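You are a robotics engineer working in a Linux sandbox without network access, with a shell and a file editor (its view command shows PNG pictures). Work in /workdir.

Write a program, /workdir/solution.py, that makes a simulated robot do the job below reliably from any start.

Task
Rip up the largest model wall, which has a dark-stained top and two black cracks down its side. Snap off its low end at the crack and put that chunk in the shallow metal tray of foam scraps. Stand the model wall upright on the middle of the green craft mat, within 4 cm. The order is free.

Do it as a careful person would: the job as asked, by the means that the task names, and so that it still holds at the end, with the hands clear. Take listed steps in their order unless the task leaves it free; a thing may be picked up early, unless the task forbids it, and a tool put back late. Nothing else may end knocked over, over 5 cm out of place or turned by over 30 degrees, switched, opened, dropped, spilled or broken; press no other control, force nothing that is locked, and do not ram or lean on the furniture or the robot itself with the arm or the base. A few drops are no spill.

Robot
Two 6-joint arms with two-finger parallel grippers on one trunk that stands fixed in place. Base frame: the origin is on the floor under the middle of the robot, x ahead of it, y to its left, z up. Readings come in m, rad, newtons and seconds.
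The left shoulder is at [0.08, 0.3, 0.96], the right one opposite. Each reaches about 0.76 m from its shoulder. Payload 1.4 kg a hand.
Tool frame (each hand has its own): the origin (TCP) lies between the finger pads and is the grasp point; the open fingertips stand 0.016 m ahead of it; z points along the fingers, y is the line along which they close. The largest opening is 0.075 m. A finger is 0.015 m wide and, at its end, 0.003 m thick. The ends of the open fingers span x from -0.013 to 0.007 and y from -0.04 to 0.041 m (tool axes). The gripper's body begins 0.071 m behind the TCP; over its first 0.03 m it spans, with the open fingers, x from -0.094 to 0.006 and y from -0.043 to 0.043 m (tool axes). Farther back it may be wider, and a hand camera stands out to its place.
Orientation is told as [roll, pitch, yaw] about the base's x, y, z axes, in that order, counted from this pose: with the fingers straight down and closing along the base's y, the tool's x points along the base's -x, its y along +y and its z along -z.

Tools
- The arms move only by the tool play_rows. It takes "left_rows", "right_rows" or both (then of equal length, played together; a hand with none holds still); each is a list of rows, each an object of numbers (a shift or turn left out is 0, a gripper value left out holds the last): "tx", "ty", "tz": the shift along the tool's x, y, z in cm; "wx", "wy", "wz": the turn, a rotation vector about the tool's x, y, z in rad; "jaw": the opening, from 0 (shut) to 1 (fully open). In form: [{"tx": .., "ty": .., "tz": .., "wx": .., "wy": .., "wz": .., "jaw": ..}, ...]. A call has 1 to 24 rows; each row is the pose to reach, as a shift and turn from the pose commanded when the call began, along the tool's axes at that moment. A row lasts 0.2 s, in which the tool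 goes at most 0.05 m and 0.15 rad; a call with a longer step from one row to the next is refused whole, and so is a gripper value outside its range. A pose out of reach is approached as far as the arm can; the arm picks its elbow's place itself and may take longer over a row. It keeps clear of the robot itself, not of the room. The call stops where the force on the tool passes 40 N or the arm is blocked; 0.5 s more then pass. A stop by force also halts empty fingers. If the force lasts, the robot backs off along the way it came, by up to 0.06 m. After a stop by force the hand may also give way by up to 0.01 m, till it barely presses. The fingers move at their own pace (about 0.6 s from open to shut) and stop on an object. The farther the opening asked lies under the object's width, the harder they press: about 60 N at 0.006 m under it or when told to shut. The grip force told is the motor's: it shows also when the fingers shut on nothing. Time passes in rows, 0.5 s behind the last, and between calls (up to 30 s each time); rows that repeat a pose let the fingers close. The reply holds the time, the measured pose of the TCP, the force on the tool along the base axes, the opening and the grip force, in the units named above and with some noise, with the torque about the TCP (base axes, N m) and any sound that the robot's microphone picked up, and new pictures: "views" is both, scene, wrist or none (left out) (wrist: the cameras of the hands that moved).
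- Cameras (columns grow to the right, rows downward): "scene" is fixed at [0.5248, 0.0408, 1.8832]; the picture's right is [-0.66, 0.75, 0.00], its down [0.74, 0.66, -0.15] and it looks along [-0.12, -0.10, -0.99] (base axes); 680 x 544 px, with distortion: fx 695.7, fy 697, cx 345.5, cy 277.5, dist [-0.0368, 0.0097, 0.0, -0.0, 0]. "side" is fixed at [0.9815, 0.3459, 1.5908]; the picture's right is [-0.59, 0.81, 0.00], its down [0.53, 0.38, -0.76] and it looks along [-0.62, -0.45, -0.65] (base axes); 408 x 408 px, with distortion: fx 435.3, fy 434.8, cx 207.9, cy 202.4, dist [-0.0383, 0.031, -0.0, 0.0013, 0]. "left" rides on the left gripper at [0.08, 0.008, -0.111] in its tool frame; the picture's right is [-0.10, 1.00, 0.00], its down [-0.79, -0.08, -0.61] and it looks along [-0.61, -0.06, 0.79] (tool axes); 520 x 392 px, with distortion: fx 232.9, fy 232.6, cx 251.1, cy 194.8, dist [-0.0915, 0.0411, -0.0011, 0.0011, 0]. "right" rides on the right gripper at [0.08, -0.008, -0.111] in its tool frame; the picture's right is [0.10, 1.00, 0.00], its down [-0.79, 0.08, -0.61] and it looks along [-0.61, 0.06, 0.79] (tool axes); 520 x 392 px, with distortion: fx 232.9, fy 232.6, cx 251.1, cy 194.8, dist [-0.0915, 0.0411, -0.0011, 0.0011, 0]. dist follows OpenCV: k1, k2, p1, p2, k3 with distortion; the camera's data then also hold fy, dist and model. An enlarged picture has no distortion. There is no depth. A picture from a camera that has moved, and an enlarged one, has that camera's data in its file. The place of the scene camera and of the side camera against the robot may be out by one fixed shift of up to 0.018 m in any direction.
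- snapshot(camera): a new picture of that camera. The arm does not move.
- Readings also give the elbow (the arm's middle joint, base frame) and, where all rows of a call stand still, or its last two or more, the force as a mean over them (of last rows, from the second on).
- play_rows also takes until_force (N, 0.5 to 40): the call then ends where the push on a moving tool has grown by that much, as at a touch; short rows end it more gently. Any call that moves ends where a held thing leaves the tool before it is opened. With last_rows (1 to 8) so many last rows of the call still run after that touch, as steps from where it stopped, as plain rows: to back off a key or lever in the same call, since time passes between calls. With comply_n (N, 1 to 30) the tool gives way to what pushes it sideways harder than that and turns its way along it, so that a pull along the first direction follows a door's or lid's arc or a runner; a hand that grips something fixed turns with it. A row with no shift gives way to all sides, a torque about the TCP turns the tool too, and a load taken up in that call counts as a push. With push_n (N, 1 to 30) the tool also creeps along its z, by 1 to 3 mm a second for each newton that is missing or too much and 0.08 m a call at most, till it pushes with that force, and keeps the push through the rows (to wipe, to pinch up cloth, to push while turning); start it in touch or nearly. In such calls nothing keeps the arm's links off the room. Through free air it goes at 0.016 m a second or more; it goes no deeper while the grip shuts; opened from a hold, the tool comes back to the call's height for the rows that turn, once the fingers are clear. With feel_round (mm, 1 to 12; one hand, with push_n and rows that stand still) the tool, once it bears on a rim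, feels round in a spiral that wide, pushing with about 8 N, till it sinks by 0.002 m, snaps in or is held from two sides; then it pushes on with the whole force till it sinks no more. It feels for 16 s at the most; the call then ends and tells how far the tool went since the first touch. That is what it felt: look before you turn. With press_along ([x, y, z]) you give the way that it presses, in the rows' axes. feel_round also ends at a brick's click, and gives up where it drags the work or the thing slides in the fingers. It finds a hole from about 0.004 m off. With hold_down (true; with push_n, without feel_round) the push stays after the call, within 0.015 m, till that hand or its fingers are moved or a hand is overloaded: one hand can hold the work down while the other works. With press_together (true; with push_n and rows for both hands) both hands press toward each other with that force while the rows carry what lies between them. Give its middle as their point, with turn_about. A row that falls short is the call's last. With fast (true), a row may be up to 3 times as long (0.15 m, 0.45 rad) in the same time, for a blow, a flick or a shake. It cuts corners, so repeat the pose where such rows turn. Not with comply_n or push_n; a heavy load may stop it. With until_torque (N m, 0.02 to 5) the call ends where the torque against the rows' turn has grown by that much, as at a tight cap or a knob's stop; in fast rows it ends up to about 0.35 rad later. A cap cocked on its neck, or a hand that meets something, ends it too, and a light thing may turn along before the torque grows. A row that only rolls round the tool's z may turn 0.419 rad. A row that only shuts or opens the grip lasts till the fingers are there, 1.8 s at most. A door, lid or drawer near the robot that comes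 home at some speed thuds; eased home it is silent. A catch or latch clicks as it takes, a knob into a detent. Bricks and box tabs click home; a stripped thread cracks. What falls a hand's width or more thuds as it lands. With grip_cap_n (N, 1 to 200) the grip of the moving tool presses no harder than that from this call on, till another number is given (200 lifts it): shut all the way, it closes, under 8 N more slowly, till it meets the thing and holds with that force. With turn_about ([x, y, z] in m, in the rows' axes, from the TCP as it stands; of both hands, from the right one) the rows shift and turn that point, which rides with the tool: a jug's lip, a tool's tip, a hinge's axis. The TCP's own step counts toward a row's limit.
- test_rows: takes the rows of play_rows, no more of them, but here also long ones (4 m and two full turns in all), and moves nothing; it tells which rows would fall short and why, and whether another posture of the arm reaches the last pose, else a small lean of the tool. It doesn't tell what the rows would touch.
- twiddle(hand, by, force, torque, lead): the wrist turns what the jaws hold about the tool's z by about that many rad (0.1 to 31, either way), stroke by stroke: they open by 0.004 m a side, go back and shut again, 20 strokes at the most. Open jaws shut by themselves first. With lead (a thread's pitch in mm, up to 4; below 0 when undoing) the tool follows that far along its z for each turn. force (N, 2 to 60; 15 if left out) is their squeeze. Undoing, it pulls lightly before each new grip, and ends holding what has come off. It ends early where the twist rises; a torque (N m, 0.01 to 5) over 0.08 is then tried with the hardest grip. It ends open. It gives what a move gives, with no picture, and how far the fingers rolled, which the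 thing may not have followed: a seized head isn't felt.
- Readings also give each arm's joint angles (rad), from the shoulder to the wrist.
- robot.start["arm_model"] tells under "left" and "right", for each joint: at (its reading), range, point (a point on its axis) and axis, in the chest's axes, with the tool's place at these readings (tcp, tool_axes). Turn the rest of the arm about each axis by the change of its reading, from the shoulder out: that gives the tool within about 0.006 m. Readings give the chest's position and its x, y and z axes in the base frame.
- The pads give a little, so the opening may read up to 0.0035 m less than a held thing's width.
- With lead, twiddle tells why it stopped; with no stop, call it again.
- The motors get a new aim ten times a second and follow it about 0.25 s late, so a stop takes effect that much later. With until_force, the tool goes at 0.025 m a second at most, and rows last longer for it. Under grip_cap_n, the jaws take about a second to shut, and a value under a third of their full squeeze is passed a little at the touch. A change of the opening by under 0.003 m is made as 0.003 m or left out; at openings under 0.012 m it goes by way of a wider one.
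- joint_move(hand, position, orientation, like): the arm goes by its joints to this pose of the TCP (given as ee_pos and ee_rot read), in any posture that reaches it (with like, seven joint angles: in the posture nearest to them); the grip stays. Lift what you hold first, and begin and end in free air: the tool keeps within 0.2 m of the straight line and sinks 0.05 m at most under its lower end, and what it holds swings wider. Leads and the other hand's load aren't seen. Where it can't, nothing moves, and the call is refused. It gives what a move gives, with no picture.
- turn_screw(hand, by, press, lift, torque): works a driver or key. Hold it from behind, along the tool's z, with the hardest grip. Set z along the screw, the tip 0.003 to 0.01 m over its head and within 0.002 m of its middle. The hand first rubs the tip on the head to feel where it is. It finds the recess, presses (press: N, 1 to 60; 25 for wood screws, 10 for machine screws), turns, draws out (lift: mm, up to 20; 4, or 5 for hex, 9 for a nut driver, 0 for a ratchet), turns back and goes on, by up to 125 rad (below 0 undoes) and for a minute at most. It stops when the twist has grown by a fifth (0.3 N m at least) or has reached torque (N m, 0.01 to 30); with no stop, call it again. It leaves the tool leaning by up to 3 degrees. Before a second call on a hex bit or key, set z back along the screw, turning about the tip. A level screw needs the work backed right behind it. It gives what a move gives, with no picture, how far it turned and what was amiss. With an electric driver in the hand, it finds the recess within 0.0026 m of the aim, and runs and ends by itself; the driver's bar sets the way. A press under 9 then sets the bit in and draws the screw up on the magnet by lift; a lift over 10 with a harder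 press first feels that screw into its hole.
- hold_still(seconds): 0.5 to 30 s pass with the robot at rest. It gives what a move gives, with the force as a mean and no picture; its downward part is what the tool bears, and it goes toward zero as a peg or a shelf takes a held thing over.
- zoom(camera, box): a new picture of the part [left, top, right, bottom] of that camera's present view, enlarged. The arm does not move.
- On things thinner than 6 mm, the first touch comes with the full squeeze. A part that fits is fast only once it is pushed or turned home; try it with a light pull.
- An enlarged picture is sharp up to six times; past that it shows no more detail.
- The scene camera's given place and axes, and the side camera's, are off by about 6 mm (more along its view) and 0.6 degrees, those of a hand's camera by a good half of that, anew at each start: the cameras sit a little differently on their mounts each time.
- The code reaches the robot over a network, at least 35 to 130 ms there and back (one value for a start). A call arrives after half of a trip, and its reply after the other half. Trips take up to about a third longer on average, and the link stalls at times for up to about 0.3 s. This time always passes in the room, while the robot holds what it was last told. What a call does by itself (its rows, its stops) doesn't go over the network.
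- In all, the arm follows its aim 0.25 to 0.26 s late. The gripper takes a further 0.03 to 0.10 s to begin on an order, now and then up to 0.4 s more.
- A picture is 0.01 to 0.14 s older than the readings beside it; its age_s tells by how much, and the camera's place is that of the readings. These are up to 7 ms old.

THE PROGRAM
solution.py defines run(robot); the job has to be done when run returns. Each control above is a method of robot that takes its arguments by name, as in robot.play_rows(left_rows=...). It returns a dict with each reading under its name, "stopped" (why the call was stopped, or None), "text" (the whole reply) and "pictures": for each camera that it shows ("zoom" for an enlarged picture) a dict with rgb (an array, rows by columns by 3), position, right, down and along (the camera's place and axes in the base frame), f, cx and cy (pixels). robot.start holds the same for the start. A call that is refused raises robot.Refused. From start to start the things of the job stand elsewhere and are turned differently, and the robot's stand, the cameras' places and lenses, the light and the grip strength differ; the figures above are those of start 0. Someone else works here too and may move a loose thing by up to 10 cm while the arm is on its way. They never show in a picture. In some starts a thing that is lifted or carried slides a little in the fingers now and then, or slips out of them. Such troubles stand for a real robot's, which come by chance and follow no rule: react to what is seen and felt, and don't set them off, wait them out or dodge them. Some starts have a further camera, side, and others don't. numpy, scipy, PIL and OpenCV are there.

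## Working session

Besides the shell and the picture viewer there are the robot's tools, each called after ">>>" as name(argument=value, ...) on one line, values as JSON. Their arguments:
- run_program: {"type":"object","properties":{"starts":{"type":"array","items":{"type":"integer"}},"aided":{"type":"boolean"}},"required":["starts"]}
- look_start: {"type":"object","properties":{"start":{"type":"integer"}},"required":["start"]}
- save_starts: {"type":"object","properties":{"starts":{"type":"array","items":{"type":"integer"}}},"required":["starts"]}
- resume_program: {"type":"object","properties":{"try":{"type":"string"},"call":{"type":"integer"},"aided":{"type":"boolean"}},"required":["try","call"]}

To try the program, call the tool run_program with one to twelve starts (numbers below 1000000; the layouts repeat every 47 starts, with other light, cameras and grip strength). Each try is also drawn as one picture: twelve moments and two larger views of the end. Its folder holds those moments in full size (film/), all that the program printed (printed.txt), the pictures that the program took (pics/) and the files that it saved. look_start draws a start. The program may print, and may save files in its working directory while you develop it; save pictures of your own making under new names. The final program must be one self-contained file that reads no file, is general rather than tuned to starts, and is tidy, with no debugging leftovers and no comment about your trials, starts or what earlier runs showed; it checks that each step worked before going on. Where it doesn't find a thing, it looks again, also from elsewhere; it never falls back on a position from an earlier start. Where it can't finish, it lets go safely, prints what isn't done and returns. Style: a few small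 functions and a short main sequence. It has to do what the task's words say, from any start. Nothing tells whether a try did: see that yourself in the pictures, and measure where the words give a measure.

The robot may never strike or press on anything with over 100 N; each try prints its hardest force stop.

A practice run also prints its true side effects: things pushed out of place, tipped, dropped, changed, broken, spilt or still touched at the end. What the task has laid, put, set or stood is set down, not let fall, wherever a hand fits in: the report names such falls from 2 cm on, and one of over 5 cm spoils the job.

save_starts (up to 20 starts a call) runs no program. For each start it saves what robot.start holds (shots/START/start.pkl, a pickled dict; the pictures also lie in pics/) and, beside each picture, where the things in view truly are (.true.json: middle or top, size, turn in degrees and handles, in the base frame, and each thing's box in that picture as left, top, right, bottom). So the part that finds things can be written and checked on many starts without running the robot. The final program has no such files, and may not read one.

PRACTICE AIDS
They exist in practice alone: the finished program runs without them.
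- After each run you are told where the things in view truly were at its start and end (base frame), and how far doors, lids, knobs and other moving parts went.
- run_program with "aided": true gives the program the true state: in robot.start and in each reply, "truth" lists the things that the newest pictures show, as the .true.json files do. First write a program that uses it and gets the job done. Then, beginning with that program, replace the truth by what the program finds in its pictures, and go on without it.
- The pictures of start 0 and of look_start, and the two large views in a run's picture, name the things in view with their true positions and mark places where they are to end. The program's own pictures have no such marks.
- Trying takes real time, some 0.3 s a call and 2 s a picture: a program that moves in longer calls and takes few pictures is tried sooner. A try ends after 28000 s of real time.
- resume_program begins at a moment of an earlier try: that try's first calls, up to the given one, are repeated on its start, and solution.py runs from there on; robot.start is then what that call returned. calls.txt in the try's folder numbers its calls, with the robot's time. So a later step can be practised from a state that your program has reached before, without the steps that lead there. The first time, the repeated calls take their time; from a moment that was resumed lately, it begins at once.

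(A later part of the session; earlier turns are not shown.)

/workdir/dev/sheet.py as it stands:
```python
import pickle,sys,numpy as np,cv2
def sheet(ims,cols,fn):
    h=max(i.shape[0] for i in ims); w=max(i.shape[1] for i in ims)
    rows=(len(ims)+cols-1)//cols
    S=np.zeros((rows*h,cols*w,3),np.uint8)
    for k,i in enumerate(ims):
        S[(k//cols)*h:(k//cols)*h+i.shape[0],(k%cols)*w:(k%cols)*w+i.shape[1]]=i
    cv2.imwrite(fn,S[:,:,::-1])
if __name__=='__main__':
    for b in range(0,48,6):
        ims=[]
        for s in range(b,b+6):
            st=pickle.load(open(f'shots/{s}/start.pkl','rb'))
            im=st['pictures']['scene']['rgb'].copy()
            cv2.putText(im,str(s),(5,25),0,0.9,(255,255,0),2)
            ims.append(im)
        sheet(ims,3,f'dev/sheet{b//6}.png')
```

```bash
cd /workdir && cat dev/head.py && head -c 1500 dev/model.txt && echo && cat dev/body.py
```

```text
"""Snap the low end off the model wall, put it in the scrap tray, stand the wall on the mat's middle."""
import contextlib
import functools
import itertools
import re

import cv2
import numpy as np
from scipy.ndimage import gaussian_filter, map_coordinates
from scipy.optimize import least_squares
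from scipy.spatial.transform import Rotation

MAT_Z, MAT_SIZE = 0.863, (0.60, 0.45)
TRAY_FLOOR, TRAY_RIM, TRAY_SIZE = 0.864, 0.881, (0.12, 0.085)

# The wall's frame: origin under its middle, x towards the high end, z up. PROFILE (mm) runs from
# the foot of the low end over the top; STAINS and RELIEF (mm + 4) chart that strip.
PROFILE = np.array([(-71, 0), (-68, 16), (-62, 30), (-41, 44), (-22, 52), (16, 58), (46, 53), (58, 46)])
STAINS = """
|+----+-:::..:.   :.                 =@- :--=-:..: ..:.:.-:.-   . :*%*-:::.::::::|
|+=----::::..:.   :-                 :#%.:-===-:::. .:--=+*=-.:::..**%*==-:....::|
|%=----:::. ...   ::           .   .=**@+--=+*+-...:..:-+*%+-====-:+*%%**+:.  ..:|
|%=----:::..... ..-.     ....  .   .+%*----=+%%+..:-:::=###+-===--:-+%**%#+=:: .:|
|+=---::::........:      .:.. .. .  -*- .-=+%%%=.:+*+==+@#%*==*+=--=%%**%*%%#%: .|
|=-----:::..:....::     .::.   .:-....  .--+%%%+:-%%%==+#%*+=++=+**%##%%%*%%##%+:|
|-------::..::::.:=     ...    :**::... ..:-++=::=###+=+*====%%%*%####%%#%*=%%*%=|
|-----::..:.-++: .=           .+%**+:::.  ....  .:%##%%%*-:*%%%%##**%%#@#*+=%%*%*|
|----:::..:-%#-: .-           +%*%*+-::+=....    .-%%##%+::+**++++==%%%##%*+*+==-|
|----:::.::-*@*:..:         .-#%-*==+-+**-=-:.    :+*%##%=-=::.....-*%###*%*+==-.|
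|---::::::-=++=-:.+    ..:...%@+--==++%%%*==:.....:-=%%%%%==::.:::-:=**%#**%++=*=|
|==-:::-==%#+=--.:*.  .-==-..*+::-=+==+%@#**-:=*+=...:*%#%*+-:-=*=::=***%+:=+-:+*|
|+=--:===+*++=-=-++::.:===:.....:--==+*#@###--*%%+...:--+++=:::*%*:+-*%%+-. :=.:=|
|-=-:-==-+==-==*##+==--=:.....::-=-:=%#@##%%=+%%%=. ..::---:-:.+**..-+++=: .::  :|
|==--========+**@@%++---....  .:---:-*###*=+-=+++=.  .----:.:: .:. .==++-  ...  :|
|*+---=-===-=%**@@+=+*-.....  .:-::-:*%+++--::::.    .----:..:.    .====:       :|
|%+---=-:---=##*%#-.::.......  ......+%=-::. ..       ...     .    .-::..      ..|
|*=--:==-:::=*+*+*: .  ......   .    :+-:...                       .:...    
LOW_END_COLUMNS = 18
# Outline of a fingertip (tool frame, mm, y counted from the pad): from, to, way into the finger.
FINGERTIP = [((6, 0, 15.5), (-2, 0, 16), (0, 1, 0)), ((-3, -0.2, 15), (-25, 0.6, -6), (0, 1, 0)),
             ((7, 3.5, 14), (7, 6, 0), (0, -1, 0)), ((7.4, 0.8, 16.4), (7.4, 1.8, 16.4), (-0.7, 0, -0.7))]
# The joints that move, and their stiffness (N m / rad).
JOINTS, STIFFNESS = [0, 1, 3, 4, 5, 6], np.array([80, 80, 80, 10, 10, 10])
LIGHT, FIRM = 8, 200  # limits of the grip (N)
FINGERS_DOWN = np.diag([-1.0, 1.0, -1.0])
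UP = np.array([0.0, 0.0, 1.0])
deg = np.radians


class Mishap(Exception):
    """A step did not go as it should."""


def check(condition, trouble):
    if not condition:
        raise Mishap(trouble)


# ---------------------------------------------------------------- geometry

def rot(vector):
    return cv2.Rodrigues(np.array(vector, float))[0]


def rotvec(R):
    return Rotation.from_matrix(R).as_rotvec()


def frame(R, p):
    T = np.eye(4)
    T[:3, :3], T[:3, 3] = R, p
    return T


def moved(T, shift):
    return frame(T[:3, :3], T[:3, 3] + shift)


def turned(T, vector, about):
    return frame(rot(vector), about - rot(vector) @ about) @ T


def carry(T, points):
    return np.asarray(points) @ T[:3, :3].T + T[:3, 3]


def unit(v):
    return v / np.linalg.norm(v, axis=-1, keepdims=True)


def gap(A, B):
    return np.linalg.norm(A[:3, 3] - B[:3, 3])


def yaw_of(T):
    return np.arctan2(T[1, 0], T[0, 0]) % (2 * np.pi)


def apart(a, b):
    return abs((a - b + np.pi) % (2 * np.pi) - np.pi)


def standing(place, yaw):
    return frame(rot(yaw * UP), [place[0], place[1], MAT_Z])


def tool_pose(point, camera_side, tilt, lean=0.0):
    """Hand with its camera towards the heading camera_side, tilted back over that camera."""
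    return frame(rot((camera_side - np.pi) * UP) @ rot([lean, 0, 0]) @ rot([0, -tilt, 0]) @ FINGERS_DOWN, point)


def over(hand, height):
    """The pose from which the hand comes down that height, slantwise in the plane of its fingers."""
    across, along = hand[:3, 1], hand[:3, 2]
    way = unit(UP - across * across[2]) - along
    return moved(hand, height * way / way[2])


def swing_and_tip(A, B):
    """The turn from A to B, split so that the hand swings round with its camera on the robot's side."""
    swing = (yaw_of(B) - yaw_of(A)) * UP
    return swing, rotvec(rot(-swing) @ B[:3, :3] @ A[:3, :3].T)


def between(A, B, t):
    swing, tip = swing_and_tip(A, B)
    return frame(rot(swing * t) @ rot(tip * t) @ A[:3, :3], A[:3, 3] + (B - A)[:3, 3] * t)


def waypoints(A, B, step, turn):
    n = int(max(gap(A, B) / step, np.linalg.norm(swing_and_tip(A, B), axis=1).sum() / turn)) + 1
    return [between(A, B, t) for t in np.arange(1, n + 1) / n]


# ---------------------------------------------------------------- vision

def best(scored):
    return max(scored, key=lambda item: item[0])


def blur(image, sigma):
    return cv2.GaussianBlur(image, (0, 0), sigma, borderType=cv2.BORDER_REFLECT)


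def pixel(pic, points):
    d = (points - pic["position"]) @ np.c_[pic["right"], pic["down"], pic["along"]]
    p = d[..., :2] / np.maximum(d[..., 2:], 1e-3)
    k1, k2 = pic.get("dist", (0, 0))[:2]
    r2 = np.minimum((p ** 2).sum(-1, keepdims=True), 2)
    return p * (1 + k1 * r2 + k2 * r2 ** 2) * [pic["f"], pic.get("fy", pic["f"])] + [pic["cx"], pic["cy"]]


def sample(image, pic, points):
    """Image values at a grid of points in space; NaN outside the picture."""
    return cv2.remap(image, pixel(pic, points).astype(np.float32), None, cv2.INTER_LINEAR,
                     borderValue=(np.nan,) * 4)


def shades(pic, near, grain):
    """Log brightness, smoothed to a grain given in metres at the point near."""
    grey = cv2.cvtColor(pic["rgb"], cv2.COLOR_RGB2GRAY).astype(np.float32)
    return blur(np.log(grey + 12), max(0.3, pic["f"] * grain / np.linalg.norm(near - pic["position"])))


def chart(text, scale):
    return np.array([[scale.index(c) for c in line[1:-1]] for line in text.strip().splitlines()], float)


@functools.cache
def wall_skin(whole):
    """Points, normals and brightness of the wall's top, with or without its low end."""
    shade, relief = -chart(STAINS, " .:-=+*%#@"), chart(RELIEF, "0123456789") - 4
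    rows, cols = shade.shape
    run = np.r_[0, np.cumsum(np.linalg.norm(np.diff(PROFILE, axis=0), axis=1))]
    x, z = (np.interp(np.linspace(1, run[-1], cols), run, c) for c in PROFILE.T)
    dx, dz = (gaussian_filter(np.gradient(c), 2) for c in (x, z))
    normal = np.stack([-dz, 0 * x, dx], -1) / np.hypot(dx, dz)[:, None]
    at = np.meshgrid(*(np.linspace(0, a - 1, b) for a, b in zip(relief.shape, shade.shape)), indexing="ij")
    points = np.stack(np.broadcast_arrays(x, np.linspace(-17, 17, rows)[:, None], z), -1)
    points = (points + map_coordinates(relief, at, order=1)[..., None] * normal) / 1000
    first = 0 if whole else LOW_END_COLUMNS
    return points[:, first:], normal[first:], shade[:, first:]


def facing(pic, T, skin):
    """How squarely the camera sees each point of the skin."""
    points, normal, _ = skin
    return np.clip((unit(pic["position"] - carry(T, points)) * (normal @ T[:3, :3].T)).sum(-1) - 0.15, 0, 0.6)


def search(pic, poses, reach, skin, cell=0.0025, half=40):
    """Slide the skin over the picture in each of the poses; gives the shifted poses, best first."""
    points, _, shade = skin
    middle, eye, side = points.mean((0, 1)), pic["position"], 2 * half + 1
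    centre = carry(poses[0], middle)
    ray = unit(centre - eye)
    across = unit(np.cross(pic["down"], ray))
    axes = np.array([across, np.cross(ray, across)])
    n = int(reach / cell) + half
    plane = centre + np.stack(np.meshgrid(*[np.arange(-n, n + 1) * cell] * 2), -1) @ axes
    image = sample(shades(pic, centre, 0.4 * cell), pic, plane)
    seen, image = np.isfinite(image).astype(np.float32), np.nan_to_num(image)
    image = (image - blur(image, 3.5) / (blur(seen, 3.5) + 1e-6)) * seen
    found = []
    for T in poses:
        T = moved(T, centre - carry(T, middle))
        rays, weight = carry(T, points) - eye, facing(pic, T, skin)
        flat = rays / (rays @ ray)[..., None] @ axes.T * np.linalg.norm(centre - eye) / cell
        cells = (np.clip(np.round(flat).astype(int) + half, 0, side - 1) @ [1, side]).ravel()
        mask, pattern = (np.bincount(cells, v.ravel(), side ** 2).reshape(side, side).astype(np.float32)
                         for v in (weight, weight * shade))
        pattern, mask = pattern / (mask + 1e-6), np.minimum(mask, 0.5)
        pattern -= blur(pattern * mask, 3.5) / (blur(mask, 3.5) + 1e-6)
        energy = (cv2.filter2D(image ** 2, -1, mask) + 0.002 * mask.sum()) * (pattern ** 2 * mask).sum()
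        score = (cv2.filter2D(image, -1, pattern * mask) / np.sqrt(energy + 1e-9))[half:-half, half:-half]
        i, j = np.unravel_index(score.argmax(), score.shape)
        way = plane[i + half, j + half] - eye
        found.append((score[i, j], moved(T, eye + way * (centre[2] - eye[2]) / way[2] - centre)))
    return [T for _, T in sorted(found, key=lambda f: -f[0])]


def fit(pic, T, spread, skin):
    """Refine a pose that may be off by spread (three shifts, three turns); gives likeness and pose."""
    points, _, shade = skin
    centre = carry(T, points.mean((0, 1)))
    image, spread, p = shades(pic, centre, 0.0007), np.array(spread), np.zeros(6)

    def pose(p):
        return moved(turned(T, p[3:] * spread[3:], centre), p[:3] * spread[:3])

    def detail(values):
        sharp, broad = (blur(values * weight, s) / (blur(weight, s) + 1e-6) for s in (fine, 4.5))
        d = ((sharp - broad) * np.sqrt(weight)).ravel()
        return d / (np.linalg.norm(d) + 1e-9)

    def misfit(p):
        u, v = pixel(pic, carry(pose(p), points)).transpose(2, 0, 1)
        values = map_coordinates(image, [v, u], order=1, mode="nearest", output=float)
        return np.r_[detail(values) - model, 0.03 * p]

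    for fine in (1.8, 0.6):
        weight = facing(pic, pose(p), skin) * np.isfinite(sample(image, pic, carry(pose(p), points)))
        model = detail(shade)
        p = least_squares(misfit, p, max_nfev=15, ftol=1e-4).x
    return (1 - 0.5 * (misfit(p)[:-6] ** 2).sum()) * min(1, weight.sum() / 100), pose(p)


def plan_view(pic, centre, half, cell):
    """The picture as seen from straight above, on the centre's level: grid points and log colours."""
    steps = np.arange(-half, half, cell)
    grid = np.stack(np.broadcast_arrays(centre[0] + steps[None, :], centre[1] + steps[:, None], centre[2]), -1)
    grain = 0.4 * pic["f"] * cell / np.linalg.norm(pic["position"] - grid.mean((0, 1)))
    return grid, sample(blur(np.log(pic["rgb"].astype(np.float32) + 10), grain), pic, grid)


def rectangle(size, corner, cell, yaw):
    """Signed distance, in cells, from a rounded rectangle; negative inside."""
    n = int(np.hypot(*size) / 2 / cell) + 6
    xy = np.stack(np.meshgrid(*[np.arange(-n, n + 1) * cell] * 2), -1)
    q = np.abs(xy @ rot(yaw * UP)[:2, :2]) - (np.array(size) / 2 - corner)
    return (np.linalg.norm(np.maximum(q, 0), axis=-1) + np.minimum(q.max(-1), 0) - corner) / cell


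def correlate(image, kernel):
    return cv2.filter2D(np.nan_to_num(image), -1, kernel, borderType=cv2.BORDER_CONSTANT)


def best_place(grid, score_at, yaws):
    """The score and pose where score_at(yaw) peaks."""
    scores = ((score_at(yaw), yaw) for yaw in yaws)
    return best((score.max(), frame(rot(yaw * UP), grid.reshape(-1, 3)[score.argmax()])) for score, yaw in scores)


def see_mat(pic, cell=0.005):
    """The mat is the rectangle of its size that covers the most green and the least else."""
    grid, view = plan_view(pic, (0.6, -0.15, MAT_Z), 0.6, cell)
    green = view @ np.float32([-0.62, 1, -0.38])
    low, high = np.nanpercentile(green, [25, 85])
    vote = np.clip((green - (low + high) / 2) / (0.25 * (high - low)), -1, 1) * cell ** 2 / np.prod(MAT_SIZE)
    return best_place(grid, lambda yaw: correlate(vote, np.clip(0.5 - rectangle(MAT_SIZE, 0, cell, yaw), 0, 1)),
                      deg(np.arange(0, 180, 1.5)))


def see_tray(pic, near, reach, yaws, cell=0.002):
    """The tray is a rounded rectangle with a bright rim, bluer within than without."""
    grid, view = plan_view(pic, near, reach + 0.08, cell)
    ridge = np.tanh((view[..., 2] - blur(view[..., 2], 2)) / 0.12)
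    slopes = np.array(np.gradient(blur(view @ np.float32([-0.8, 0, 1]), 1.5))) / 0.027
    slopes /= np.maximum(1, np.hypot(*slopes))

    def score_at(yaw):
        distance = rectangle(TRAY_SIZE, 0.011, cell, yaw)
        rim, edge = (np.maximum(0, 1 - np.abs(distance + inset)) for inset in (0.75, 0))
        outline = sum(correlate(s, n * edge) for s, n in zip(slopes, np.gradient(-distance)))
        return (correlate(ridge, rim) / rim.sum() + outline / edge.sum()) / 2

    return best_place(grid, score_at, yaws)


def see_newcomer(now, earlier, near, reach, cell=0.002):
    """A chunk-sized spot that differs from all earlier pictures, soft shadows and the wall (given with each) aside."""
    def bare(pic, wall):
        grid, view = plan_view(pic, near, reach, cell)
        view[(np.abs(carry(np.linalg.inv(wall), grid)[..., :2]) < (0.085, 0.035)).all(-1)] = np.nan
        return grid, view

    grid, view = bare(*now)
    changes = [bare(*old)[1] - view for old in earlier]
    change = np.fmin.reduce([np.abs(c - blur(np.nan_to_num(c), 2.5)).mean(-1) for c in changes])
    change = np.clip(np.nan_to_num(change) / 0.06 - 0.7, 0, 1)
    radius = np.hypot(*np.mgrid[-28:29, -28:29]) * cell
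    core, ring = radius < 0.015, np.abs(radius - 0.044) < 0.012
    nearness = np.maximum(0, 1 - np.linalg.norm(grid - near, axis=-1) / reach)
    score, spot = best_place(grid, lambda _: correlate(change, core / core.sum() - ring / ring.sum()) * nearness, [0])
    weight = change * (np.linalg.norm(grid - spot[:3, 3], axis=-1) < 0.032) + 1e-9
    dy, dx = np.nan_to_num(np.gradient(blur(view.mean(-1), 0.8)))
    edges = (weight * np.hypot(dx, dy) ** 2 * np.exp(4j * np.arctan2(dy, dx))).sum()
    return score, standing(np.average(grid.reshape(-1, 3), 0, weight.ravel()), np.angle(edges) / 4)


def camera_shift(pics, hand, opening):
    """How far the fingertips appear from where they are read, in the tool frame."""
    t, points, inward = np.linspace(0, 1, 16)[:, None], [], []
    for side in (-1, 1):
        for a, b, n in np.array(FINGERTIP) / 1000 * [1, side, 1]:
            points.append(a + t * (b - a) + [0, side * opening / 2, 0])
            inward.append(0 * t + n)
    points, inward, shift = np.vstack(points), np.vstack(inward), np.zeros(3)
    image = np.mean([shades(pic, pic["position"] + 0.15 * pic["along"], 0.0003) for pic in pics], 0)
    for step, n, span in ((0.001, 14, 1.0), (0.00025, 6, 0.5)):
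        tries = shift + np.stack(np.meshgrid(*[np.arange(-n, n + 1) * step] * 3), -1).reshape(-1, 1, 3)
        outer, inner = (sample(image, pics[-1], carry(hand, points + tries + k * inward)) for k in (-span, span))
        contrast = np.tanh(3 * np.nan_to_num(outer - inner)).mean(-1)
        shift = tries[contrast.argmax(), 0]
    return contrast.max(), shift


# ---------------------------------------------------------------- arms

def play(paths, jaw=None, **options):
    """Play a list of poses with one arm or with both, and listen for the low end popping off or snapping back."""
    steps = {arm: [np.linalg.inv(arm.aim) @ T for T in path] for arm, path in paths.items()}
    for arm in paths:
        options[arm.side + "_rows"] = [
            dict(zip(("tx", "ty", "tz", "wx", "wy", "wz"), np.r_[100 * D[:3, 3], rotvec(D[:3, :3])].tolist()),
                 **({} if jaw is None else {"jaw": jaw})) for D in steps[arm]]
    reply = arm.robot.play_rows(**options)
    if reply["stopped"] or "out of reach" in reply["text"] or "heard" in reply["text"]: print('   !!', reply['time_s'], [a.side for a in paths], [l[:160] for l in reply["text"].splitlines() if 'reach' in l or 'stopped' in l or 'heard' in l])  # DEBUG
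    sounds = re.findall("pop|snap", reply["text"].partition("heard:")[2])
    arm.readings.update(reply, loose=sounds[-1] == "pop" if sounds else arm.readings["loose"])
    for arm in paths:
        cut_short = reply["stopped"] or "out of reach" in reply["text"]
        arm.aim = arm.pose if cut_short else arm.aim @ steps[arm][-1]
    check(not reply["stopped"], f"the arm was stopped: {reply['stopped']}")


def play_together(goals, rows):
    """Move both arms straight to their goals in so many rows, whatever they pull or press on."""
    play({arm: [between(arm.aim, goal, t) for t in np.arange(1, rows + 1) / rows] for arm, goal in goals.items()})


class Arm:
    """One arm: its kinematics, the pose last commanded (aim) and the latest readings."""

    def __init__(self, robot, side, readings):
        self.robot, self.side, self.readings = robot, side, readings
        model = readings["arm_model"][side]
        chest = frame(np.array(readings["chest axes"]).T, readings["chest position"])
        self.rest = np.array(model["at"])[JOINTS]
        self.low, self.high = np.array(model["range"])[JOINTS].T
        self.points = carry(chest, np.array(model["point"])[JOINTS])
        self.axes = unit(np.array(model["axis"])[JOINTS] @ chest[:3, :3].T)
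        self.tool = chest @ frame(Rotation.from_matrix(np.array(model["tool_axes"]).T).as_matrix(), model["tcp"])
        self.aim = self.pose
        self.finger_views, self.eye_shift = [readings["pictures"][side]], np.zeros(3)
        self.offset = np.zeros(3)  # from where the fixed camera sees a thing to where this arm finds it

    @property
    def pose(self):
        turn = Rotation.from_euler("xyz", self.readings[self.side + "_ee_rot"]).as_matrix()
        return frame(turn @ FINGERS_DOWN, self.readings[self.side + "_ee_pos"])

    @property
    def opening(self):
        return self.readings[self.side + "_gripper_width"]

    @property
    def laden(self):
        return self.opening > 0.003 and self.readings[self.side + "_finger_force"] > 3

    def chain(self, q):
        """The tool's pose and its Jacobian at these joint angles."""
        T, points, axes = np.eye(4), [], []
        for axis, point, angle in zip(self.axes, self.points, q - self.rest):
            points.append(carry(T, point))
            axes.append(T[:3, :3] @ axis)
            T = T @ turned(np.eye(4), axis * angle, point)
        T = T @ self.tool
        return T, np.c_[np.cross(axes, T[:3, 3] - points), axes].T

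    def slack(self, goal):
        """The least room (rad) that any joint has left at the goal; negative if out of reach."""
        q, weight = self.rest, np.diag([1, 1, 1, 0.2, 0.2, 0.2])
        for _ in range(30):
            T, J = self.chain(q)
            miss = weight @ np.r_[goal[:3, 3] - T[:3, 3], cv2.Rodrigues(goal[:3, :3] @ T[:3, :3].T)[0].ravel()]
            if np.linalg.norm(miss) < 0.001:
                return np.min(np.minimum(q - self.low, self.high - q) - [0, 0, 0.3, 0, 0, 0])
            J = weight @ J
            step = J.T @ np.linalg.solve(J @ J.T + 1e-4 * np.eye(6), miss)
            q = np.clip(q + step * min(1, 0.5 / np.abs(step).max()), self.low, self.high)
        return -1.0

    def loaded(self, force, lever):
        """The aim at which the soft joints, held where they are now, exert the force at that lever from the TCP."""
        q = np.array(self.readings[self.side + "_joint angles"])[JOINTS]
        T, J = self.chain(q)
        return self.chain(q + J.T @ np.r_[force, np.cross(lever, force)] / STIFFNESS)[0] @ np.linalg.inv(T) @ self.aim

    def above(self, goal, height):
        """A pose over the goal, leaned towards the shoulder as far as the arm needs to reach it."""
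        hand = over(goal, height)
        axis = unit(np.cross(UP, self.points[0] - hand[:3, 3]))
        leaned = [turned(hand, angle * axis, hand[:3, 3]) for angle in deg([0, 5, 10, 15, 20])]
        return next((T for T in leaned if self.slack(T) > 0.08), leaned[-1])

    def leaned(self, goal, axis):
        """The goal, rolled about the axis and raised a little as far as the arm needs to reach it."""
        hands = [moved(turned(goal, angle * axis, goal[:3, 3]), 0.02 * angle * UP) for angle in deg([0, 3, 6, 9, 12])]
        return next((T for T in hands if min(self.slack(T), self.slack(over(T, CLEAR))) > 0.2), hands[-1])

    def go(self, *goals, step=0.02, turn=0.12, jaw=None):
        """Move through free air."""
        path = [self.aim]
        for goal in goals:
            path += waypoints(path[-1], goal, step, turn)
        for i in range(1, len(path), 24):
            play({self: path[i:i + 24]}, jaw)
        if gap(self.aim, self.pose) > 0.03:
            print('   !! resync', self.side, (self.pose[:3, 3] - self.aim[:3, 3]).round(3), self.readings[self.side + '_force'])  # DEBUG
            self.aim = self.pose
            check(gap(self.aim, goals[-1]) < 0.08, f"the {self.side} arm does not get where it is sent")
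            play({self: waypoints(self.aim, goals[-1], step, turn)}, jaw)
            check(gap(self.aim, self.pose) < 0.03, f"the {self.side} arm does not get where it is sent")

    def settle(self, goal, within):
        """Go to the goal and make up for the joints' friction until the hand is read there."""
        self.go(goal, step=0.012)
        for _ in range(6):
            aim = frame(goal[:3, :3] @ self.pose[:3, :3].T @ self.aim[:3, :3],
                        self.aim[:3, 3] + goal[:3, 3] - self.pose[:3, 3])
            if gap(self.pose, goal) < within or gap(aim, goal) > 0.02:
                return
            self.go(aim, step=0.012)

    def grip(self, jaw, squeeze=FIRM):
        play({self: [self.aim]}, jaw, grip_cap_n=squeeze)

    def touch_down(self, squeeze=FIRM):
        """Sink in short steps until the hand no longer follows, because it or its load rests on something."""
        heights = [self.pose[2, 3]]
        for _ in range(20):
            stalled = len(heights) > 2 and heights[-3] - heights[-1] < 0.004
            if heights[-1] - self.aim[2, 3] > (0.004 if stalled else 0.02):
                break
            play({self: [moved(self.aim, -0.005 * UP)]}, grip_cap_n=squeeze)
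            heights.append(self.pose[2, 3])
        print('   sink', (np.diff(heights) * 1e3).round().astype(int), 'lag %.0f' % (1e3 * (heights[-1] - self.aim[2, 3])), self.readings[self.side + '_force'][2], self.readings[self.side + '_finger_force'], self.readings['time_s'])  # DEBUG

    def park(self):
        goal = tool_pose([0.30, 0.36 if self.side == "left" else -0.36, 1.03], np.pi, deg(25))
        if gap(self.aim, goal) > 0.03:
            rise = max(0, 0.99 - self.pose[2, 3])
            self.go(over(self.aim, min(rise, CLEAR)), self.above(self.aim, rise))
            self.go(goal, step=0.04, jaw=1)

    def look(self):
        """A picture from the hand's camera, placed so that it agrees with the fingertips."""
        self.readings.update(self.robot.snapshot(camera=self.side))
        pic = self.readings["pictures"][self.side]
        if len(self.finger_views) < 4 and self.opening > 0.073:
            self.finger_views.append(pic)
            if len(self.finger_views) > 2:
                clarity, shift = camera_shift(self.finger_views, self.pose, self.opening)
                print(f'   cal {self.side} {clarity:.2f}', shift * 1e3)  # DEBUG
                self.eye_shift = shift if clarity > 0.6 else self.eye_shift
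        return dict(pic, position=pic["position"] - self.pose[:3, :3] @ self.eye_shift)
```

```bash
cd /workdir && cat dev/job8.py
```

```text
# ---------------------------------------------------------------- the job

HOVER, CLEAR, LIFT = 0.08, 0.045, 0.043
# From the mat's middle: where both hands can work on the wall, and where it is to end.
SPOT, SPOT_YAW, MIDDLE = np.array([-0.142, 0.10, 0]), deg(273), np.array([0.005, -0.004, 0])
# How far a pose of the wall may be off (three shifts, three turns).
ON_MAT = (0.01, 0.01, 0.0005, 0.01, 0.01, 0.15)
FIRST_LOOK = (0.015, 0.015, 0.015, 0.05, 0.05, 0.1)
NEXT_LOOK = (0.002, 0.002, 0.002, 0.02, 0.02, 0.03)
# Tin, cord, dryer, bottles, small wall and cup: x and y from the mat's middle, radius, height.
CLUTTER = np.array([(0.016, 0.219, 0.03, 0.077), (-0.03, -0.09, 0.06, 0.03), (-0.072, -0.165, 0.025, 0.05),
                    (-0.03, -0.27, 0.08, 0.075), (-0.16, 0.535, 0.05, 0.1), (-0.04, 0.53, 0.05, 0.06),
                    (0.09, 0.41, 0.04, 0.08)])
# The hand's camera and the lowest corners of its body: place in the tool frame, radius.
HAND_PARTS = np.array([(0.08, 0, -0.111, 0.022), (0.006, 0.043, -0.071, 0.005), (0.006, -0.043, -0.071, 0.005)])
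# Grasps in the wall's frame: the point to carry it by, the hand that holds it down, the hand before its low end.
CARRY = (0.005, 0, 0.043)
HOLD = tool_pose([-0.02, 0, 0.031], 0, deg(45))
PINCH = tool_pose([-0.097, 0, 0.022], np.pi, deg(45))


def show(tag, T):  # DEBUG
    print(tag, (T[:3, 3] * 1e3).round().astype(int), np.degrees(Rotation.from_matrix(T[:3, :3]).as_euler('xyz')).round().astype(int))  # DEBUG


class Job:
    """The arms and what is known about the bench, in the fixed camera's places."""

    def __init__(self, robot):
        self.robot, self.readings = robot, dict(robot.start, loose=False)
        self.arms = self.right, self.left = Arm(robot, "right", self.readings), Arm(robot, "left", self.readings)
        self.mat = self.wall = self.chunk = None
        self.snapped = self.has_chunk = False
        self.album = []  # pictures in which the chunk lies nowhere, each with the wall's pose

    @property
    def skin(self):
        return wall_skin(whole=not self.snapped)


def views(job):
    """Pictures of the bench from one place after another, with the arms out of the way."""
    free = [job.right] if job.has_chunk else job.arms
    for arm in free:
        arm.park()
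    for camera in ("scene", "side"):
        if camera in job.robot.start["pictures"]:
            yield job.robot.snapshot(camera=camera)["pictures"][camera]
    for arm, y in zip(free, (-0.12, 0.12)):
        arm.go(tool_pose([0.38, y, 1.03], np.pi, deg(25)), step=0.04)
        pic = arm.look()
        arm.park()
        yield pic


def find(job, name, see, enough):
    """The pose of a thing, from the first view that shows it well enough."""
    for pic in views(job):
        score, pose = see(pic)
        show(f'{name} {score:.2f}', pose)  # DEBUG
        if score > enough:
            if name == "wall":
                job.wall = pose
            if name != "mat" and (job.has_chunk or not job.readings["loose"]):
                job.album.append((pic, job.wall))
            return pose
    raise Mishap(f"the {name} is not in sight")


def find_wall(job):
    def see(pic):
        poses = [standing(job.mat + [-0.05, 0.08, 0], yaw) for yaw in deg(np.arange(0, 360, 6))]
        return best(fit(pic, T, ON_MAT, job.skin) for T in search(pic, poses, 0.3, job.skin)[:5])

    return find(job, "wall", see, 0.7)


def find_tray(job):
    near = np.r_[job.mat[:2] + [-0.05, 0.39], TRAY_RIM]
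    return find(job, "tray", lambda pic: see_tray(pic, near, 0.2, deg(np.arange(0, 180, 4))), 0.68)


def find_chunk(job, reach):
    def see(pic):
        at_start = [(old, job.album[0][1]) for old in job.robot.start["pictures"].values()]
        earlier = [old for old in job.album + at_start if np.allclose(old[0]["position"], pic["position"])]
        if not earlier:
            return 0, np.eye(4)
        return see_newcomer((pic, job.wall), earlier, np.r_[job.chunk[:2, 3], MAT_Z + 0.012], reach)

    job.chunk = find(job, "chunk", see, 0.22)
    return job.chunk


def eye_wall(job, arm, wall, first=False):
    """The wall's pose as this arm's camera sees it."""
    pic, guesses = arm.look(), [wall]
    if first:
        turns = [wall @ frame(rot(angle * UP), 0) for angle in (0, -0.1, 0.1)]
        shifts = [along * wall[:3, 0] + up * UP for along in (0, -0.03, 0.03) for up in (0, -0.018, 0.018)]
        guesses = [search(pic, [moved(T, shift) for T in turns], 0.05, job.skin)[0] for shift in shifts]
    score, wall = best(fit(pic, T, FIRST_LOOK if first else NEXT_LOOK, job.skin) for T in guesses)
    show(f'  {arm.side} eye {score:.2f}', wall)  # DEBUG
    check(score > (0.7 if first else 0.58), "the wall is not where it was")
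    return wall


def eye_tray(arm, tray):
    """The tray's pose as this arm's camera sees it."""
    pic, yaws = arm.look(), yaw_of(tray) + deg(np.arange(-9, 10, 3))
    score, tray = best(see_tray(pic, tray[:3, 3] + dz * UP, 0.04, yaws) for dz in np.arange(-0.021, 0.022, 0.003))
    show(f'  tray eye {score:.2f}', tray)  # DEBUG
    check(score > 0.48, "the tray is not where it was")
    return tray


def holds(arm):
    """Whether the fingers are shut on something as thick as the wall."""
    return 0.0325 < arm.opening < 0.041


def approach(job, arm, wall, grasp):
    """Hover over the wall that the fixed camera saw; gives its pose as this arm sees it."""
    arm.go(*(arm.above(moved(wall @ grasp, arm.offset), height) for height in (HOVER + 0.03, HOVER)), step=0.04)
    return eye_wall(job, arm, moved(wall, arm.offset), first=True)


def sight_grasp(job, arm, wall, grasp):
    """The hand's pose at the grasp; also learns how this arm's places differ from the fixed camera's."""
    def hand_at(T):
        return frame(rot(yaw_of(T) * UP) @ grasp[:3, :3], carry(T, grasp[:3, 3]))

    seen = approach(job, arm, wall, grasp)
    if gap(seen, moved(wall, arm.offset)) > 0.02:
        check(gap(find_wall(job), wall) < 0.005, "the wall has been moved")
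        arm.offset = seen[:3, 3] - wall[:3, 3]
        seen = approach(job, arm, wall, grasp)
    hover, camera_rise = arm.aim, grasp[2, :3] @ HAND_PARTS[0, :3]
    arm.go(arm.above(hand_at(seen), max(CLEAR, 0.072 - camera_rise)))
    try:
        seen = eye_wall(job, arm, seen)
    except Mishap:  # the near view may be too flat to tell
        arm.go(hover)
        seen = eye_wall(job, arm, seen)
    arm.offset = seen[:3, 3] - wall[:3, 3]
    return hand_at(seen)


def grip_wall(arm, hand):
    arm.go(over(hand, CLEAR))
    arm.settle(hand, 0.004)
    arm.grip(0, LIGHT)
    arm.grip(0)
    check(holds(arm), "the fingers missed the wall")


def can(job, arm, hand):
    """Whether the arm reaches this pose with its hand clear of the tall things round the mat."""
    parts = carry(hand, HAND_PARTS[:, :3]) - job.mat
    beside = np.linalg.norm(parts[:, None, :2] - CLUTTER[:, :2], axis=-1) - CLUTTER[:, 2]
    room = np.maximum(beside, parts[:, 2:] - CLUTTER[:, 3]) - HAND_PARTS[:, 3:]
    hand = moved(hand, arm.offset)
    return room.min() > 0.01 and arm.slack(hand) > 0.15 and arm.slack(moved(hand, CLEAR * UP)) > 0.05


def plan_move(job, wall, goal):
    """The arm, its grasp on the wall and the hand's last pose that leave the wall most nearly at the goal."""
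    options = []
    for arm, side, tilt in itertools.product(job.arms, (0, np.pi), deg([15, 30, 45, 55])):
        # The wall squares itself to fingers that close on it a little askew or leaning.
        askew = sorted((np.hypot(yaw, 3 * lean), yaw, lean)
                       for yaw in deg([0, 10, -10, 18, -18]) for lean in deg([0, 7, -7, 14, -14, 25, -25]))
        takes = ((off, tool_pose(CARRY, side + yaw, tilt, lean), yaw, lean) for off, yaw, lean in askew)
        puts = ((abs(miss), standing(goal[:3, 3], yaw_of(goal) + miss) @ tool_pose(CARRY, side, tilt))
                for miss in sorted(deg(np.arange(-180, 180, 10)), key=abs))
        take = next((option for option in takes if can(job, arm, wall @ option[1])), None)
        put = take and next((option for option in puts if can(job, arm, option[1])), None)
        if put:
            comfort = 0.1 * abs(tilt - deg(35)) + 0.2 * max(0, 0.5 - arm.slack(moved(put[1], arm.offset)))
            cost = 2 * (put[0] > 0) + put[0] + 4 * take[0] + (arm is job.left) + comfort
            options.append((-cost, arm, take[1], put[1], np.degrees([side, tilt, take[2], take[3], put[0]]).round().astype(int)))
    check(options, "the wall is out of reach")
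    print('plan', best(options)[1].side, best(options)[4])  # DEBUG
    return best(options)[1:4]


def carry_wall(arm, put):
    """Up, across and down; the hand turns on the half of the way that is nearer to the robot."""
    far = arm.aim if arm.aim[0, 3] > put[0, 3] else put
    halfway = frame(far[:3, :3], (arm.aim[:3, 3] + put[:3, 3]) / 2)
    arm.go(*(moved(T, LIFT * UP) for T in (arm.aim, halfway, put)), step=0.015, turn=0.1)
    print('   carried', ((arm.pose - put)[:3, 3] * 1e3).round())  # DEBUG
    arm.settle(moved(put, 0.038 * UP), 0.006)
    check(holds(arm), "the wall slipped out of the fingers")
    arm.touch_down(LIGHT)  # in a light grip the wall settles flat instead of bearing on its low end
    arm.grip(0.9)


def stand_wall(job, goal, leeway):
    """Pick and place the wall until it is seen standing at the goal."""
    for _ in range(6):
        wall = find_wall(job)
        if gap(wall, goal) < 0.02 and apart(yaw_of(wall), yaw_of(goal)) < leeway:
            return
        arm, grasp, put = plan_move(job, wall, goal)
        take = sight_grasp(job, arm, wall, grasp)
        if min(arm.slack(take), arm.slack(moved(put, arm.offset + LIFT * UP))) > -0.25:
            grip_wall(arm, take)
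            carry_wall(arm, moved(put, arm.offset))
    raise Mishap("the wall does not come to stand in its place")


def pinch_low_end(job, wall):
    """Creep up to the low end until the closing fingers catch its edge, and pinch it a step farther in."""
    arm, seen = job.left, approach(job, job.left, wall, PINCH)

    def catches(step):
        arm.grip(0.9)
        arm.go(moved(arm.aim, step * seen[:3, 0] + 0.5 * (pinch - arm.pose)[2, 3] * UP))
        arm.grip(0.39)
        print('  probe %.1f %.1f %.1f:' % tuple(1e3 * (np.linalg.inv(seen) @ arm.pose)[:3, 3]), arm.opening)  # DEBUG
        return holds(arm)

    for height in (0.055, 0.03, 0.015):
        arm.settle(over(arm.leaned(seen @ PINCH, seen[:3, 0]), height), 0.003)
        seen = eye_wall(job, arm, seen)
    pinch = arm.leaned(seen @ PINCH, seen[:3, 0])
    arm.settle(pinch, 0.003)
    arm.offset = seen[:3, 3] - wall[:3, 3]
    check(not all(catches(step) for step in (0, -0.008, -0.005, -0.005)), "the fingers don't clear the low end")
    check(any(catches(0.0025) for _ in range(16)) and catches(0.003), "the fingers missed the low end")
    arm.grip(0)
    return -seen[:3, 0]


def snap(job, outward):
    """Hold the wall down, lift the pinched end ever harder until it gives, and draw it away."""
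    left, right = job.left, job.right
    pinch, hold, span, height = left.aim, right.aim, gap(left.pose, right.pose), left.pose[2, 3]
    loads = [{left: left.loaded(force * (UP + 0.4 * outward), -0.02 * outward),
              right: right.loaded(-1.25 * force * UP, 0.02 * outward)} for force in range(5, 30, 2)]
    for load in loads:
        if job.readings["loose"] or left.pose[2, 3] > height + 0.025:
            break
        play_together(load, 3)
    print('  lifted', 3 + 2 * [l is load for l in loads].index(True), 'rise %.0f' % (1e3 * (left.pose[2, 3] - height)))  # DEBUG
    play_together({left: moved(pinch, 0.04 * outward + 0.015 * UP), right: hold}, 10)
    print('  drawn %.0f' % (1e3 * (gap(left.pose, right.pose) - span)), left.opening)  # DEBUG
    check(gap(left.pose, right.pose) > span + 0.02 and holds(left), "the low end did not come away")
    job.snapped = job.has_chunk = job.readings["loose"] = True


def snap_off_end(job):
    """snap the low end off the wall"""
    job.mat = find(job, "mat", see_mat, 0.25)[:3, 3]
    if job.snapped:
        return
    for arm in job.arms:
        arm.look()
    stand_wall(job, standing(job.mat + SPOT, SPOT_YAW), deg(12))
    squaring = turned(HOLD, (SPOT_YAW - yaw_of(job.wall)) * UP, HOLD[:3, 3])
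    grip_wall(job.right, sight_grasp(job, job.right, job.wall, squaring))
    snap(job, pinch_low_end(job, standing(job.wall[:3, 3], SPOT_YAW)))
    job.right.grip(0.9)


def hand_for(job, thing, height, ahead, tilts):
    """A pose of the left hand at a thing, closing as nearly across it as the arm and the clutter allow."""
    ways = sorted(itertools.product(deg(np.arange(130, 271, 10)), deg(tilts)),
                  key=lambda way: abs(np.sin(way[0] - yaw_of(thing))) + way[1])
    hands = (tool_pose(np.r_[thing[:2, 3], height] + rot(side * UP) @ [ahead, 0, 0], side, tilt) for side, tilt in ways)
    hand = next((hand for hand in hands if can(job, job.left, hand)), None)
    check(hand is not None, "the left hand can't get there")
    show('hand', hand)  # DEBUG
    return hand


def in_tray(chunk, tray):
    return (np.abs(carry(np.linalg.inv(tray), chunk[:3, 3])[:2]) < np.array(TRAY_SIZE) / 2 + 0.004).all()


def pick_up(job, chunk):
    """Take the chunk from where it lies, with the fingertips right down on the bench."""
    arm = job.left
    hand = moved(hand_for(job, chunk, MAT_Z + 0.016, 0.006, [15, 25, 35, 45]), arm.offset)
    arm.go(arm.above(hand, HOVER + 0.03), over(hand, CLEAR), step=0.04)
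    arm.settle(moved(hand, 0.02 * UP), 0.004)
    arm.touch_down()
    arm.grip(0)
    print('  picked', arm.opening)  # DEBUG
    check(arm.laden and arm.opening < 0.05, "the fingers missed the chunk")
    job.has_chunk = True


def lay_in_tray(job):
    """Carry the chunk low over the bench and set it down in the tray; gives the tray's pose."""
    arm, height, lift = job.left, TRAY_FLOOR + 0.024, 0.04
    waiting = moved(tool_pose(np.r_[job.mat[:2] + [-0.15, 0.24], height + lift], np.pi, deg(45)), arm.offset)
    arm.go(moved(arm.aim, (waiting[2, 3] - arm.aim[2, 3]) * UP), waiting, step=0.015, turn=0.1)
    tray = find_tray(job)
    hand = hand_for(job, tray, height, 0.018, [25, 35, 45])
    arm.go(moved(hand, arm.offset + lift * UP), step=0.015, turn=0.1)
    hand = moved(hand, eye_tray(arm, moved(tray, arm.offset))[:3, 3] - tray[:3, 3])
    arm.go(moved(hand, 0.027 * UP))
    arm.settle(moved(hand, 0.016 * UP), 0.003)
    check(arm.laden, "the chunk slipped out of the fingers")
    arm.touch_down()
    arm.grip(min(1, arm.opening / 0.075 + 0.15))
    job.has_chunk, job.chunk = False, tray
    return tray


def put_chunk_in_tray(job):
    """put the chunk in the tray"""
    check(job.snapped, "the low end is still on the wall")
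    if not job.has_chunk:
        stand_on_middle(job)
        if in_tray(find_chunk(job, 0.35), find_tray(job)):
            return
        pick_up(job, job.chunk)
    tray = lay_in_tray(job)
    check(in_tray(find_chunk(job, 0.15), tray), "the chunk is not in the tray")


def stand_on_middle(job):
    """stand the wall on the middle of the mat"""
    check(job.mat is not None, "the mat has not been found")
    stand_wall(job, standing(job.mat + MIDDLE, np.pi), np.pi)


def let_go(job, keep_chunk):
    """Set down whatever the hands hold and take them away."""
    if job.has_chunk or not job.snapped:
        job.chunk = (job.left if job.left.opening < 0.05 else job.right).pose
    job.snapped = job.snapped or job.readings["loose"]
    job.has_chunk = job.has_chunk and keep_chunk and job.left.laden
    arms = [job.right] if job.has_chunk else [job.left, job.right]
    for arm in arms:
        with contextlib.suppress(Mishap, job.robot.Refused):
            if arm.laden:
                arm.touch_down(LIGHT)
        with contextlib.suppress(Mishap, job.robot.Refused):
            arm.grip(0.8 if arm.opening < 0.06 else 1)
    for arm in arms:
        with contextlib.suppress(Mishap, job.robot.Refused):
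            arm.park()


def run(robot):
    job = Job(robot)
    for step in (snap_off_end, put_chunk_in_tray, stand_on_middle):
        for tries_left in (4, 3, 2, 1, 0):
            try:
                step(job)
                break
            except (Mishap, robot.Refused) as trouble:
                print(f"Trouble: {trouble}")
                let_go(job, keep_chunk=tries_left > 0)
        else:
            print(f"Not done: {step.__doc__}")
```

```bash
cd /workdir && ls runs | tail -12 && cat runs/069_start121/log.txt | cut -c1-200 | head -80
```

```text
067_start113
067_start114
067_start115
068_start113
069_start113
069_start115
069_start116
069_start117
069_start118
069_start119
069_start120
069_start121
mat 0.53 [ 565 -150  863] [ 0  0 96]
wall 0.97 [ 581 -109  863] [   0    0 -109]
plan right [ 0 45  0  0  0]
   cal right 0.67 [-3.25 -1.    0.75]
  right eye 0.72 [ 560 -136  880] [  -4   -5 -104]
wall 0.97 [ 581 -109  863] [   0    0 -109]
   cal right 0.70 [-3.5  -1.    0.75]
  right eye 0.72 [ 548 -173  891] [  -5  -18 -109]
  right eye 0.30 [ 548 -178  888] [  -8  -24 -108]
  right eye 0.73 [ 547 -174  889] [  -6  -19 -108]
Trouble: the fingers missed the wall
mat 0.53 [ 565 -150  863] [ 0  0 96]
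   cal left 0.76 [-2.25 -1.75  0.75]
wall 0.97 [569 -97 863] [   0    0 -110]
plan right [ 0 30  0  0  0]
  right eye 0.91 [569 -88 863] [   2    3 -110]
wall 0.97 [569 -97 863] [   0    0 -110]
  right eye 0.91 [565 -92 863] [   1    2 -111]
  right eye 0.91 [565 -93 863] [   1    2 -112]
   carried [ 2. -2. 37.]
   sink [-4 -4 -3 -4 -5 -4 -4 -2 -1] lag 7 5.4 11.2 83.7
wall 0.97 [428 -49 863] [  0   0 -86]
  right eye 0.91 [422 -40 863] [  3   3 -87]
  right eye 0.88 [422 -40 864] [  2   3 -88]
   cal left 0.85 [-2.25 -1.75  0.75]
  left eye 0.86 [426 -61 876] [  3  -3 -90]
  left eye 0.83 [424 -62 877] [  2  -4 -90]
  left eye 0.81 [423 -63 877] [  3  -5 -89]
  left eye 0.83 [421 -64 878] [  2  -5 -90]
  probe -96.7 1.5 20.1: 0.0289
  probe -94.5 0.1 20.6: 0.0289
  probe -91.8 -0.9 21.4: 0.0289
  probe -88.1 -0.8 22.0: 0.0354
  probe -85.9 -1.5 22.0: 0.0359
   !! 138.8 ['left', 'right'] ['heard: pop']
  lifted 13 rise 25
  drawn 37 0.0356
tray 0.85 [475 242 881] [ 0  0 12]
hand [457 239 888] [ 180   25 -170]
  tray eye 0.57 [470 234 887] [ 0  0 15]
   sink [-4 -5 -5  0  0] lag 16 8.4 51.1 163.5
chunk 0.60 [490 227 863] [ 0  0 18]
wall 0.97 [430 -49 863] [  0   0 -88]
plan right [ 0 30  0  0  0]
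  right eye 0.92 [422 -41 862] [  1   3 -90]
  right eye 0.91 [422 -41 862] [  0   3 -90]
   carried [-2.  2. 44.]
   sink [-10  -4  -5  -5  -5  -3  -5  -3  -3  -4   0   0] lag 16 7.5 11.0 202.4
wall 0.98 [ 564 -145  863] [   0    0 -179]
```

```bash
cd /workdir && cat runs/069_start117/log.txt | cut -c1-200 | head -90; cat dev/log.py dev/mkexp.sh dev/build.sh dev/lint.py dev/x7.py
```

```text
mat 0.48 [ 610 -195  863] [ 0  0 96]
wall 0.97 [ 622 -120  863] [   0   -1 -123]
plan right [ 0 45  0  0  0]
   cal right 0.77 [-3.75  0.5   0.5 ]
  right eye 0.95 [ 633 -121  874] [   3    2 -124]
   cal right 0.74 [-3.75  0.25  0.5 ]
  right eye 0.91 [ 634 -119  872] [   3    3 -125]
   carried [-0. -5. 42.]
   sink [-5 -4 -5 -6 -5 -5 -5 -4 -5 -4 -2 -1] lag 12 4.1 9.3 39.3
wall 0.97 [485 -99 863] [  0  -1 -87]
  right eye 0.88 [485 -96 863] [  3   2 -88]
  right eye 0.83 [484 -98 867] [  4   2 -88]
   cal left 0.83 [-4.75 -3.75  1.  ]
  left eye 0.84 [ 483 -115  864] [  0   0 -90]
   cal left 0.86 [-4.5  -4.    0.75]
  left eye 0.83 [ 482 -116  865] [  0  -1 -91]
  left eye 0.78 [ 482 -118  866] [ -1  -2 -90]
  left eye 0.82 [ 481 -121  867] [ -1  -3 -91]
  probe -96.7 1.7 23.8: 0.0292
  probe -93.6 1.9 23.5: 0.0292
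  probe -91.5 1.4 23.2: 0.0292
  probe -87.7 0.6 22.5: 0.0356
  probe -83.8 1.5 22.4: 0.036
   !! 99.4 ['left', 'right'] ['heard: pop']
  lifted 15 rise 60
  drawn 35 0.0356
tray 0.90 [500 219 881] [  0   0 176]
hand [482 219 888] [180  25 180]
  tray eye 0.65 [498 211 882] [  0   0 176]
   sink [-4 -5 -4  0  0] lag 17 9.0 58.3 124.6
chunk 0.52 [486 215 863] [ 0  0 -4]
wall 0.97 [488 -98 863] [  0  -1 -89]
plan right [ 0 30  0  0  0]
  right eye 0.90 [487 -93 865] [  3   3 -90]
  right eye 0.41 [492 -98 872] [ -2  -2 -91]
  right eye 0.37 [496 -94 876] [  0   0 -92]
Trouble: the wall is not where it was
wall 0.97 [459 -88 863] [  0  -1 -88]
plan right [ 0 30  0  0  0]
  right eye 0.89 [460 -83 862] [  4   2 -89]
  right eye 0.88 [458 -83 864] [  4   3 -89]
   carried [-1.  2. 46.]
   sink [ -6 -12  -9  -6  -2  -1  -2  -2   0] lag 7 4.6 9.5 177.5
wall 0.97 [ 601 -187  863] [   0   -1 -179]


_print = print
def print(*a, **k):
    with open('log.txt', 'a') as f:
        _print(*a, file=f)
    if str(a[0]).startswith(('Trouble', 'Not done')):
        _print(*a)
#!/bin/sh
# job code with only the prints matching $3 + a tail
cd /workdir; (cat dev/head.py dev/model.txt dev/body.py dev/${2:-job4.py} | python3 -c "
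import sys,re
for l in sys.stdin:
    if '# DEBUG' in l and 'print(' in l and not re.search(sys.argv[1],l): l=re.match(' *',l).group()+'pass\n'
    sys.stdout.write(l)" "${3:-XXX}"; cat dev/$1) > solution.py; python3 -c "import ast;ast.parse(open('solution.py').read())"
python3 dev/lint.py
cd /workdir; cat dev/head.py dev/model.txt dev/body.py dev/job8.py > solution.py; python3 -c "import solution"
"""undefined globals / unused top-level names in solution.py"""
import builtins, dis, runpy, sys, types, re
src=open('/workdir/solution.py').read()
g=runpy.run_path('/workdir/solution.py')
used=set()
def walk(c):
    for i in dis.get_instructions(c):
        if i.opname in('LOAD_GLOBAL','LOAD_NAME'):
            used.add(i.argval)
            if i.argval not in g and not hasattr(builtins,i.argval) and not i.argval.startswith('__') and c.co_name[0].islower(): print('UNDEFINED',i.argval,'in',c.co_name)
    for k in c.co_consts:
        if isinstance(k,types.CodeType): walk(k)
walk(compile(src,'s','exec'))
if len(sys.argv)>1: print('unused:',[k for k in g if k not in used and not k.startswith('__') and k!='run'])


_lay = lay_in_tray
def lay_in_tray(job):
    if not hasattr(job, 'dropped'):
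        job.dropped = True
        k = int(job.readings['time_s'] * 10) % 3
        job.left.go(moved(job.left.aim, [0.01 * k, 0.03 * k, 0.012]))
        job.left.grip(0.7); job.left.grip(0)
        raise Mishap('practice drop')
    return _lay(job)
```

```bash
cd /workdir && ls runs/069_start121/pics | head -40; head -30 runs/069_start121/calls.txt | cut -c1-150; cat dev/rp.py; cat dev/show.py
```

```text
000_left.json
000_left.png
000_right.json
000_right.png
000_scene.json
000_scene.png
000_side.json
000_side.png
006_scene.json
006_scene.png
007_right.json
007_right.png
008_left.json
008_left.png
009_scene.json
009_scene.png
012_right.json
012_right.png
016_scene.json
016_scene.png
018_right.json
018_right.png
021_right.json
021_right.png
023_right.json
023_right.png
035_scene.json
035_scene.png
036_right.json
036_right.png
037_left.json
037_left.png
038_scene.json
038_scene.png
041_right.json
041_right.png
044_scene.json
044_scene.png
046_right.json
046_right.png
1 1.8 s play_rows
2 3.2 s play_rows
3 5.1 s play_rows
4 6.7 s play_rows
5 6.8 s snapshot
6 7.6 s snapshot
7 7.7 s snapshot
8 7.8 s snapshot
9 14.3 s play_rows
10 14.3 s snapshot
11 16.6 s play_rows
12 20.0 s play_rows
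13 20.1 s snapshot
14 24.3 s play_rows
15 24.4 s snapshot
16 26.9 s play_rows
17 27.0 s snapshot
18 28.1 s play_rows
19 28.1 s snapshot
20 29.2 s play_rows
21 30.8 s play_rows
22 31.6 s play_rows
23 37.1 s play_rows
24 37.9 s play_rows
25 38.7 s play_rows
26 40.3 s play_rows
27 41.7 s play_rows
28 45.1 s play_rows
29 45.1 s snapshot
30 46.0 s snapshot
import json,numpy as np,sys,cv2
sys.path.insert(0,'/workdir')
import solution as S
full=S.wall_skin(True); cut=S.wall_skin(False)
def load(n):
    d=json.load(open(n+'.json')); d={k:(np.array(v) if isinstance(v,list) else v) for k,v in d.items()}; d['rgb']=cv2.imread(n+'.png')[:,:,::-1].copy(); return d
def s(T): return f"{(T[:3,3]*1e3).round().astype(int)} {np.degrees(S.Rotation.from_matrix(T[:3,:3]).as_euler('xyz')).round().astype(int)}"
def draw(pic,T,skin,col=(0,255,0)):
    im=pic['rgb'].copy()
    P=S.pixel(pic,S.carry(T,skin[0]))
    for line in (P[0],P[-1],P[:,0],P[:,-1]):
        cv2.polylines(im,[line.round().astype(np.int32)],False,col,1)
    return im
import sys; sys.path.insert(0,'/workdir/dev')
from sheet import sheet
import cv2,glob
cols=int(sys.argv[1]); H=int(sys.argv[2])
fs=sys.argv[3:]
ims=[]
for f in fs:
    i=cv2.imread(f)[:,:,::-1]
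    i=cv2.resize(i,None,fx=H/i.shape[0],fy=H/i.shape[0],interpolation=cv2.INTER_AREA if H<i.shape[0] else cv2.INTER_CUBIC)
    cv2.putText(i,f.split('/')[-1][:-4],(4,16),0,0.55,(255,255,0),1)
    ims.append(i)
sheet(ims,cols,'/workdir/dev/tmp.png')
```

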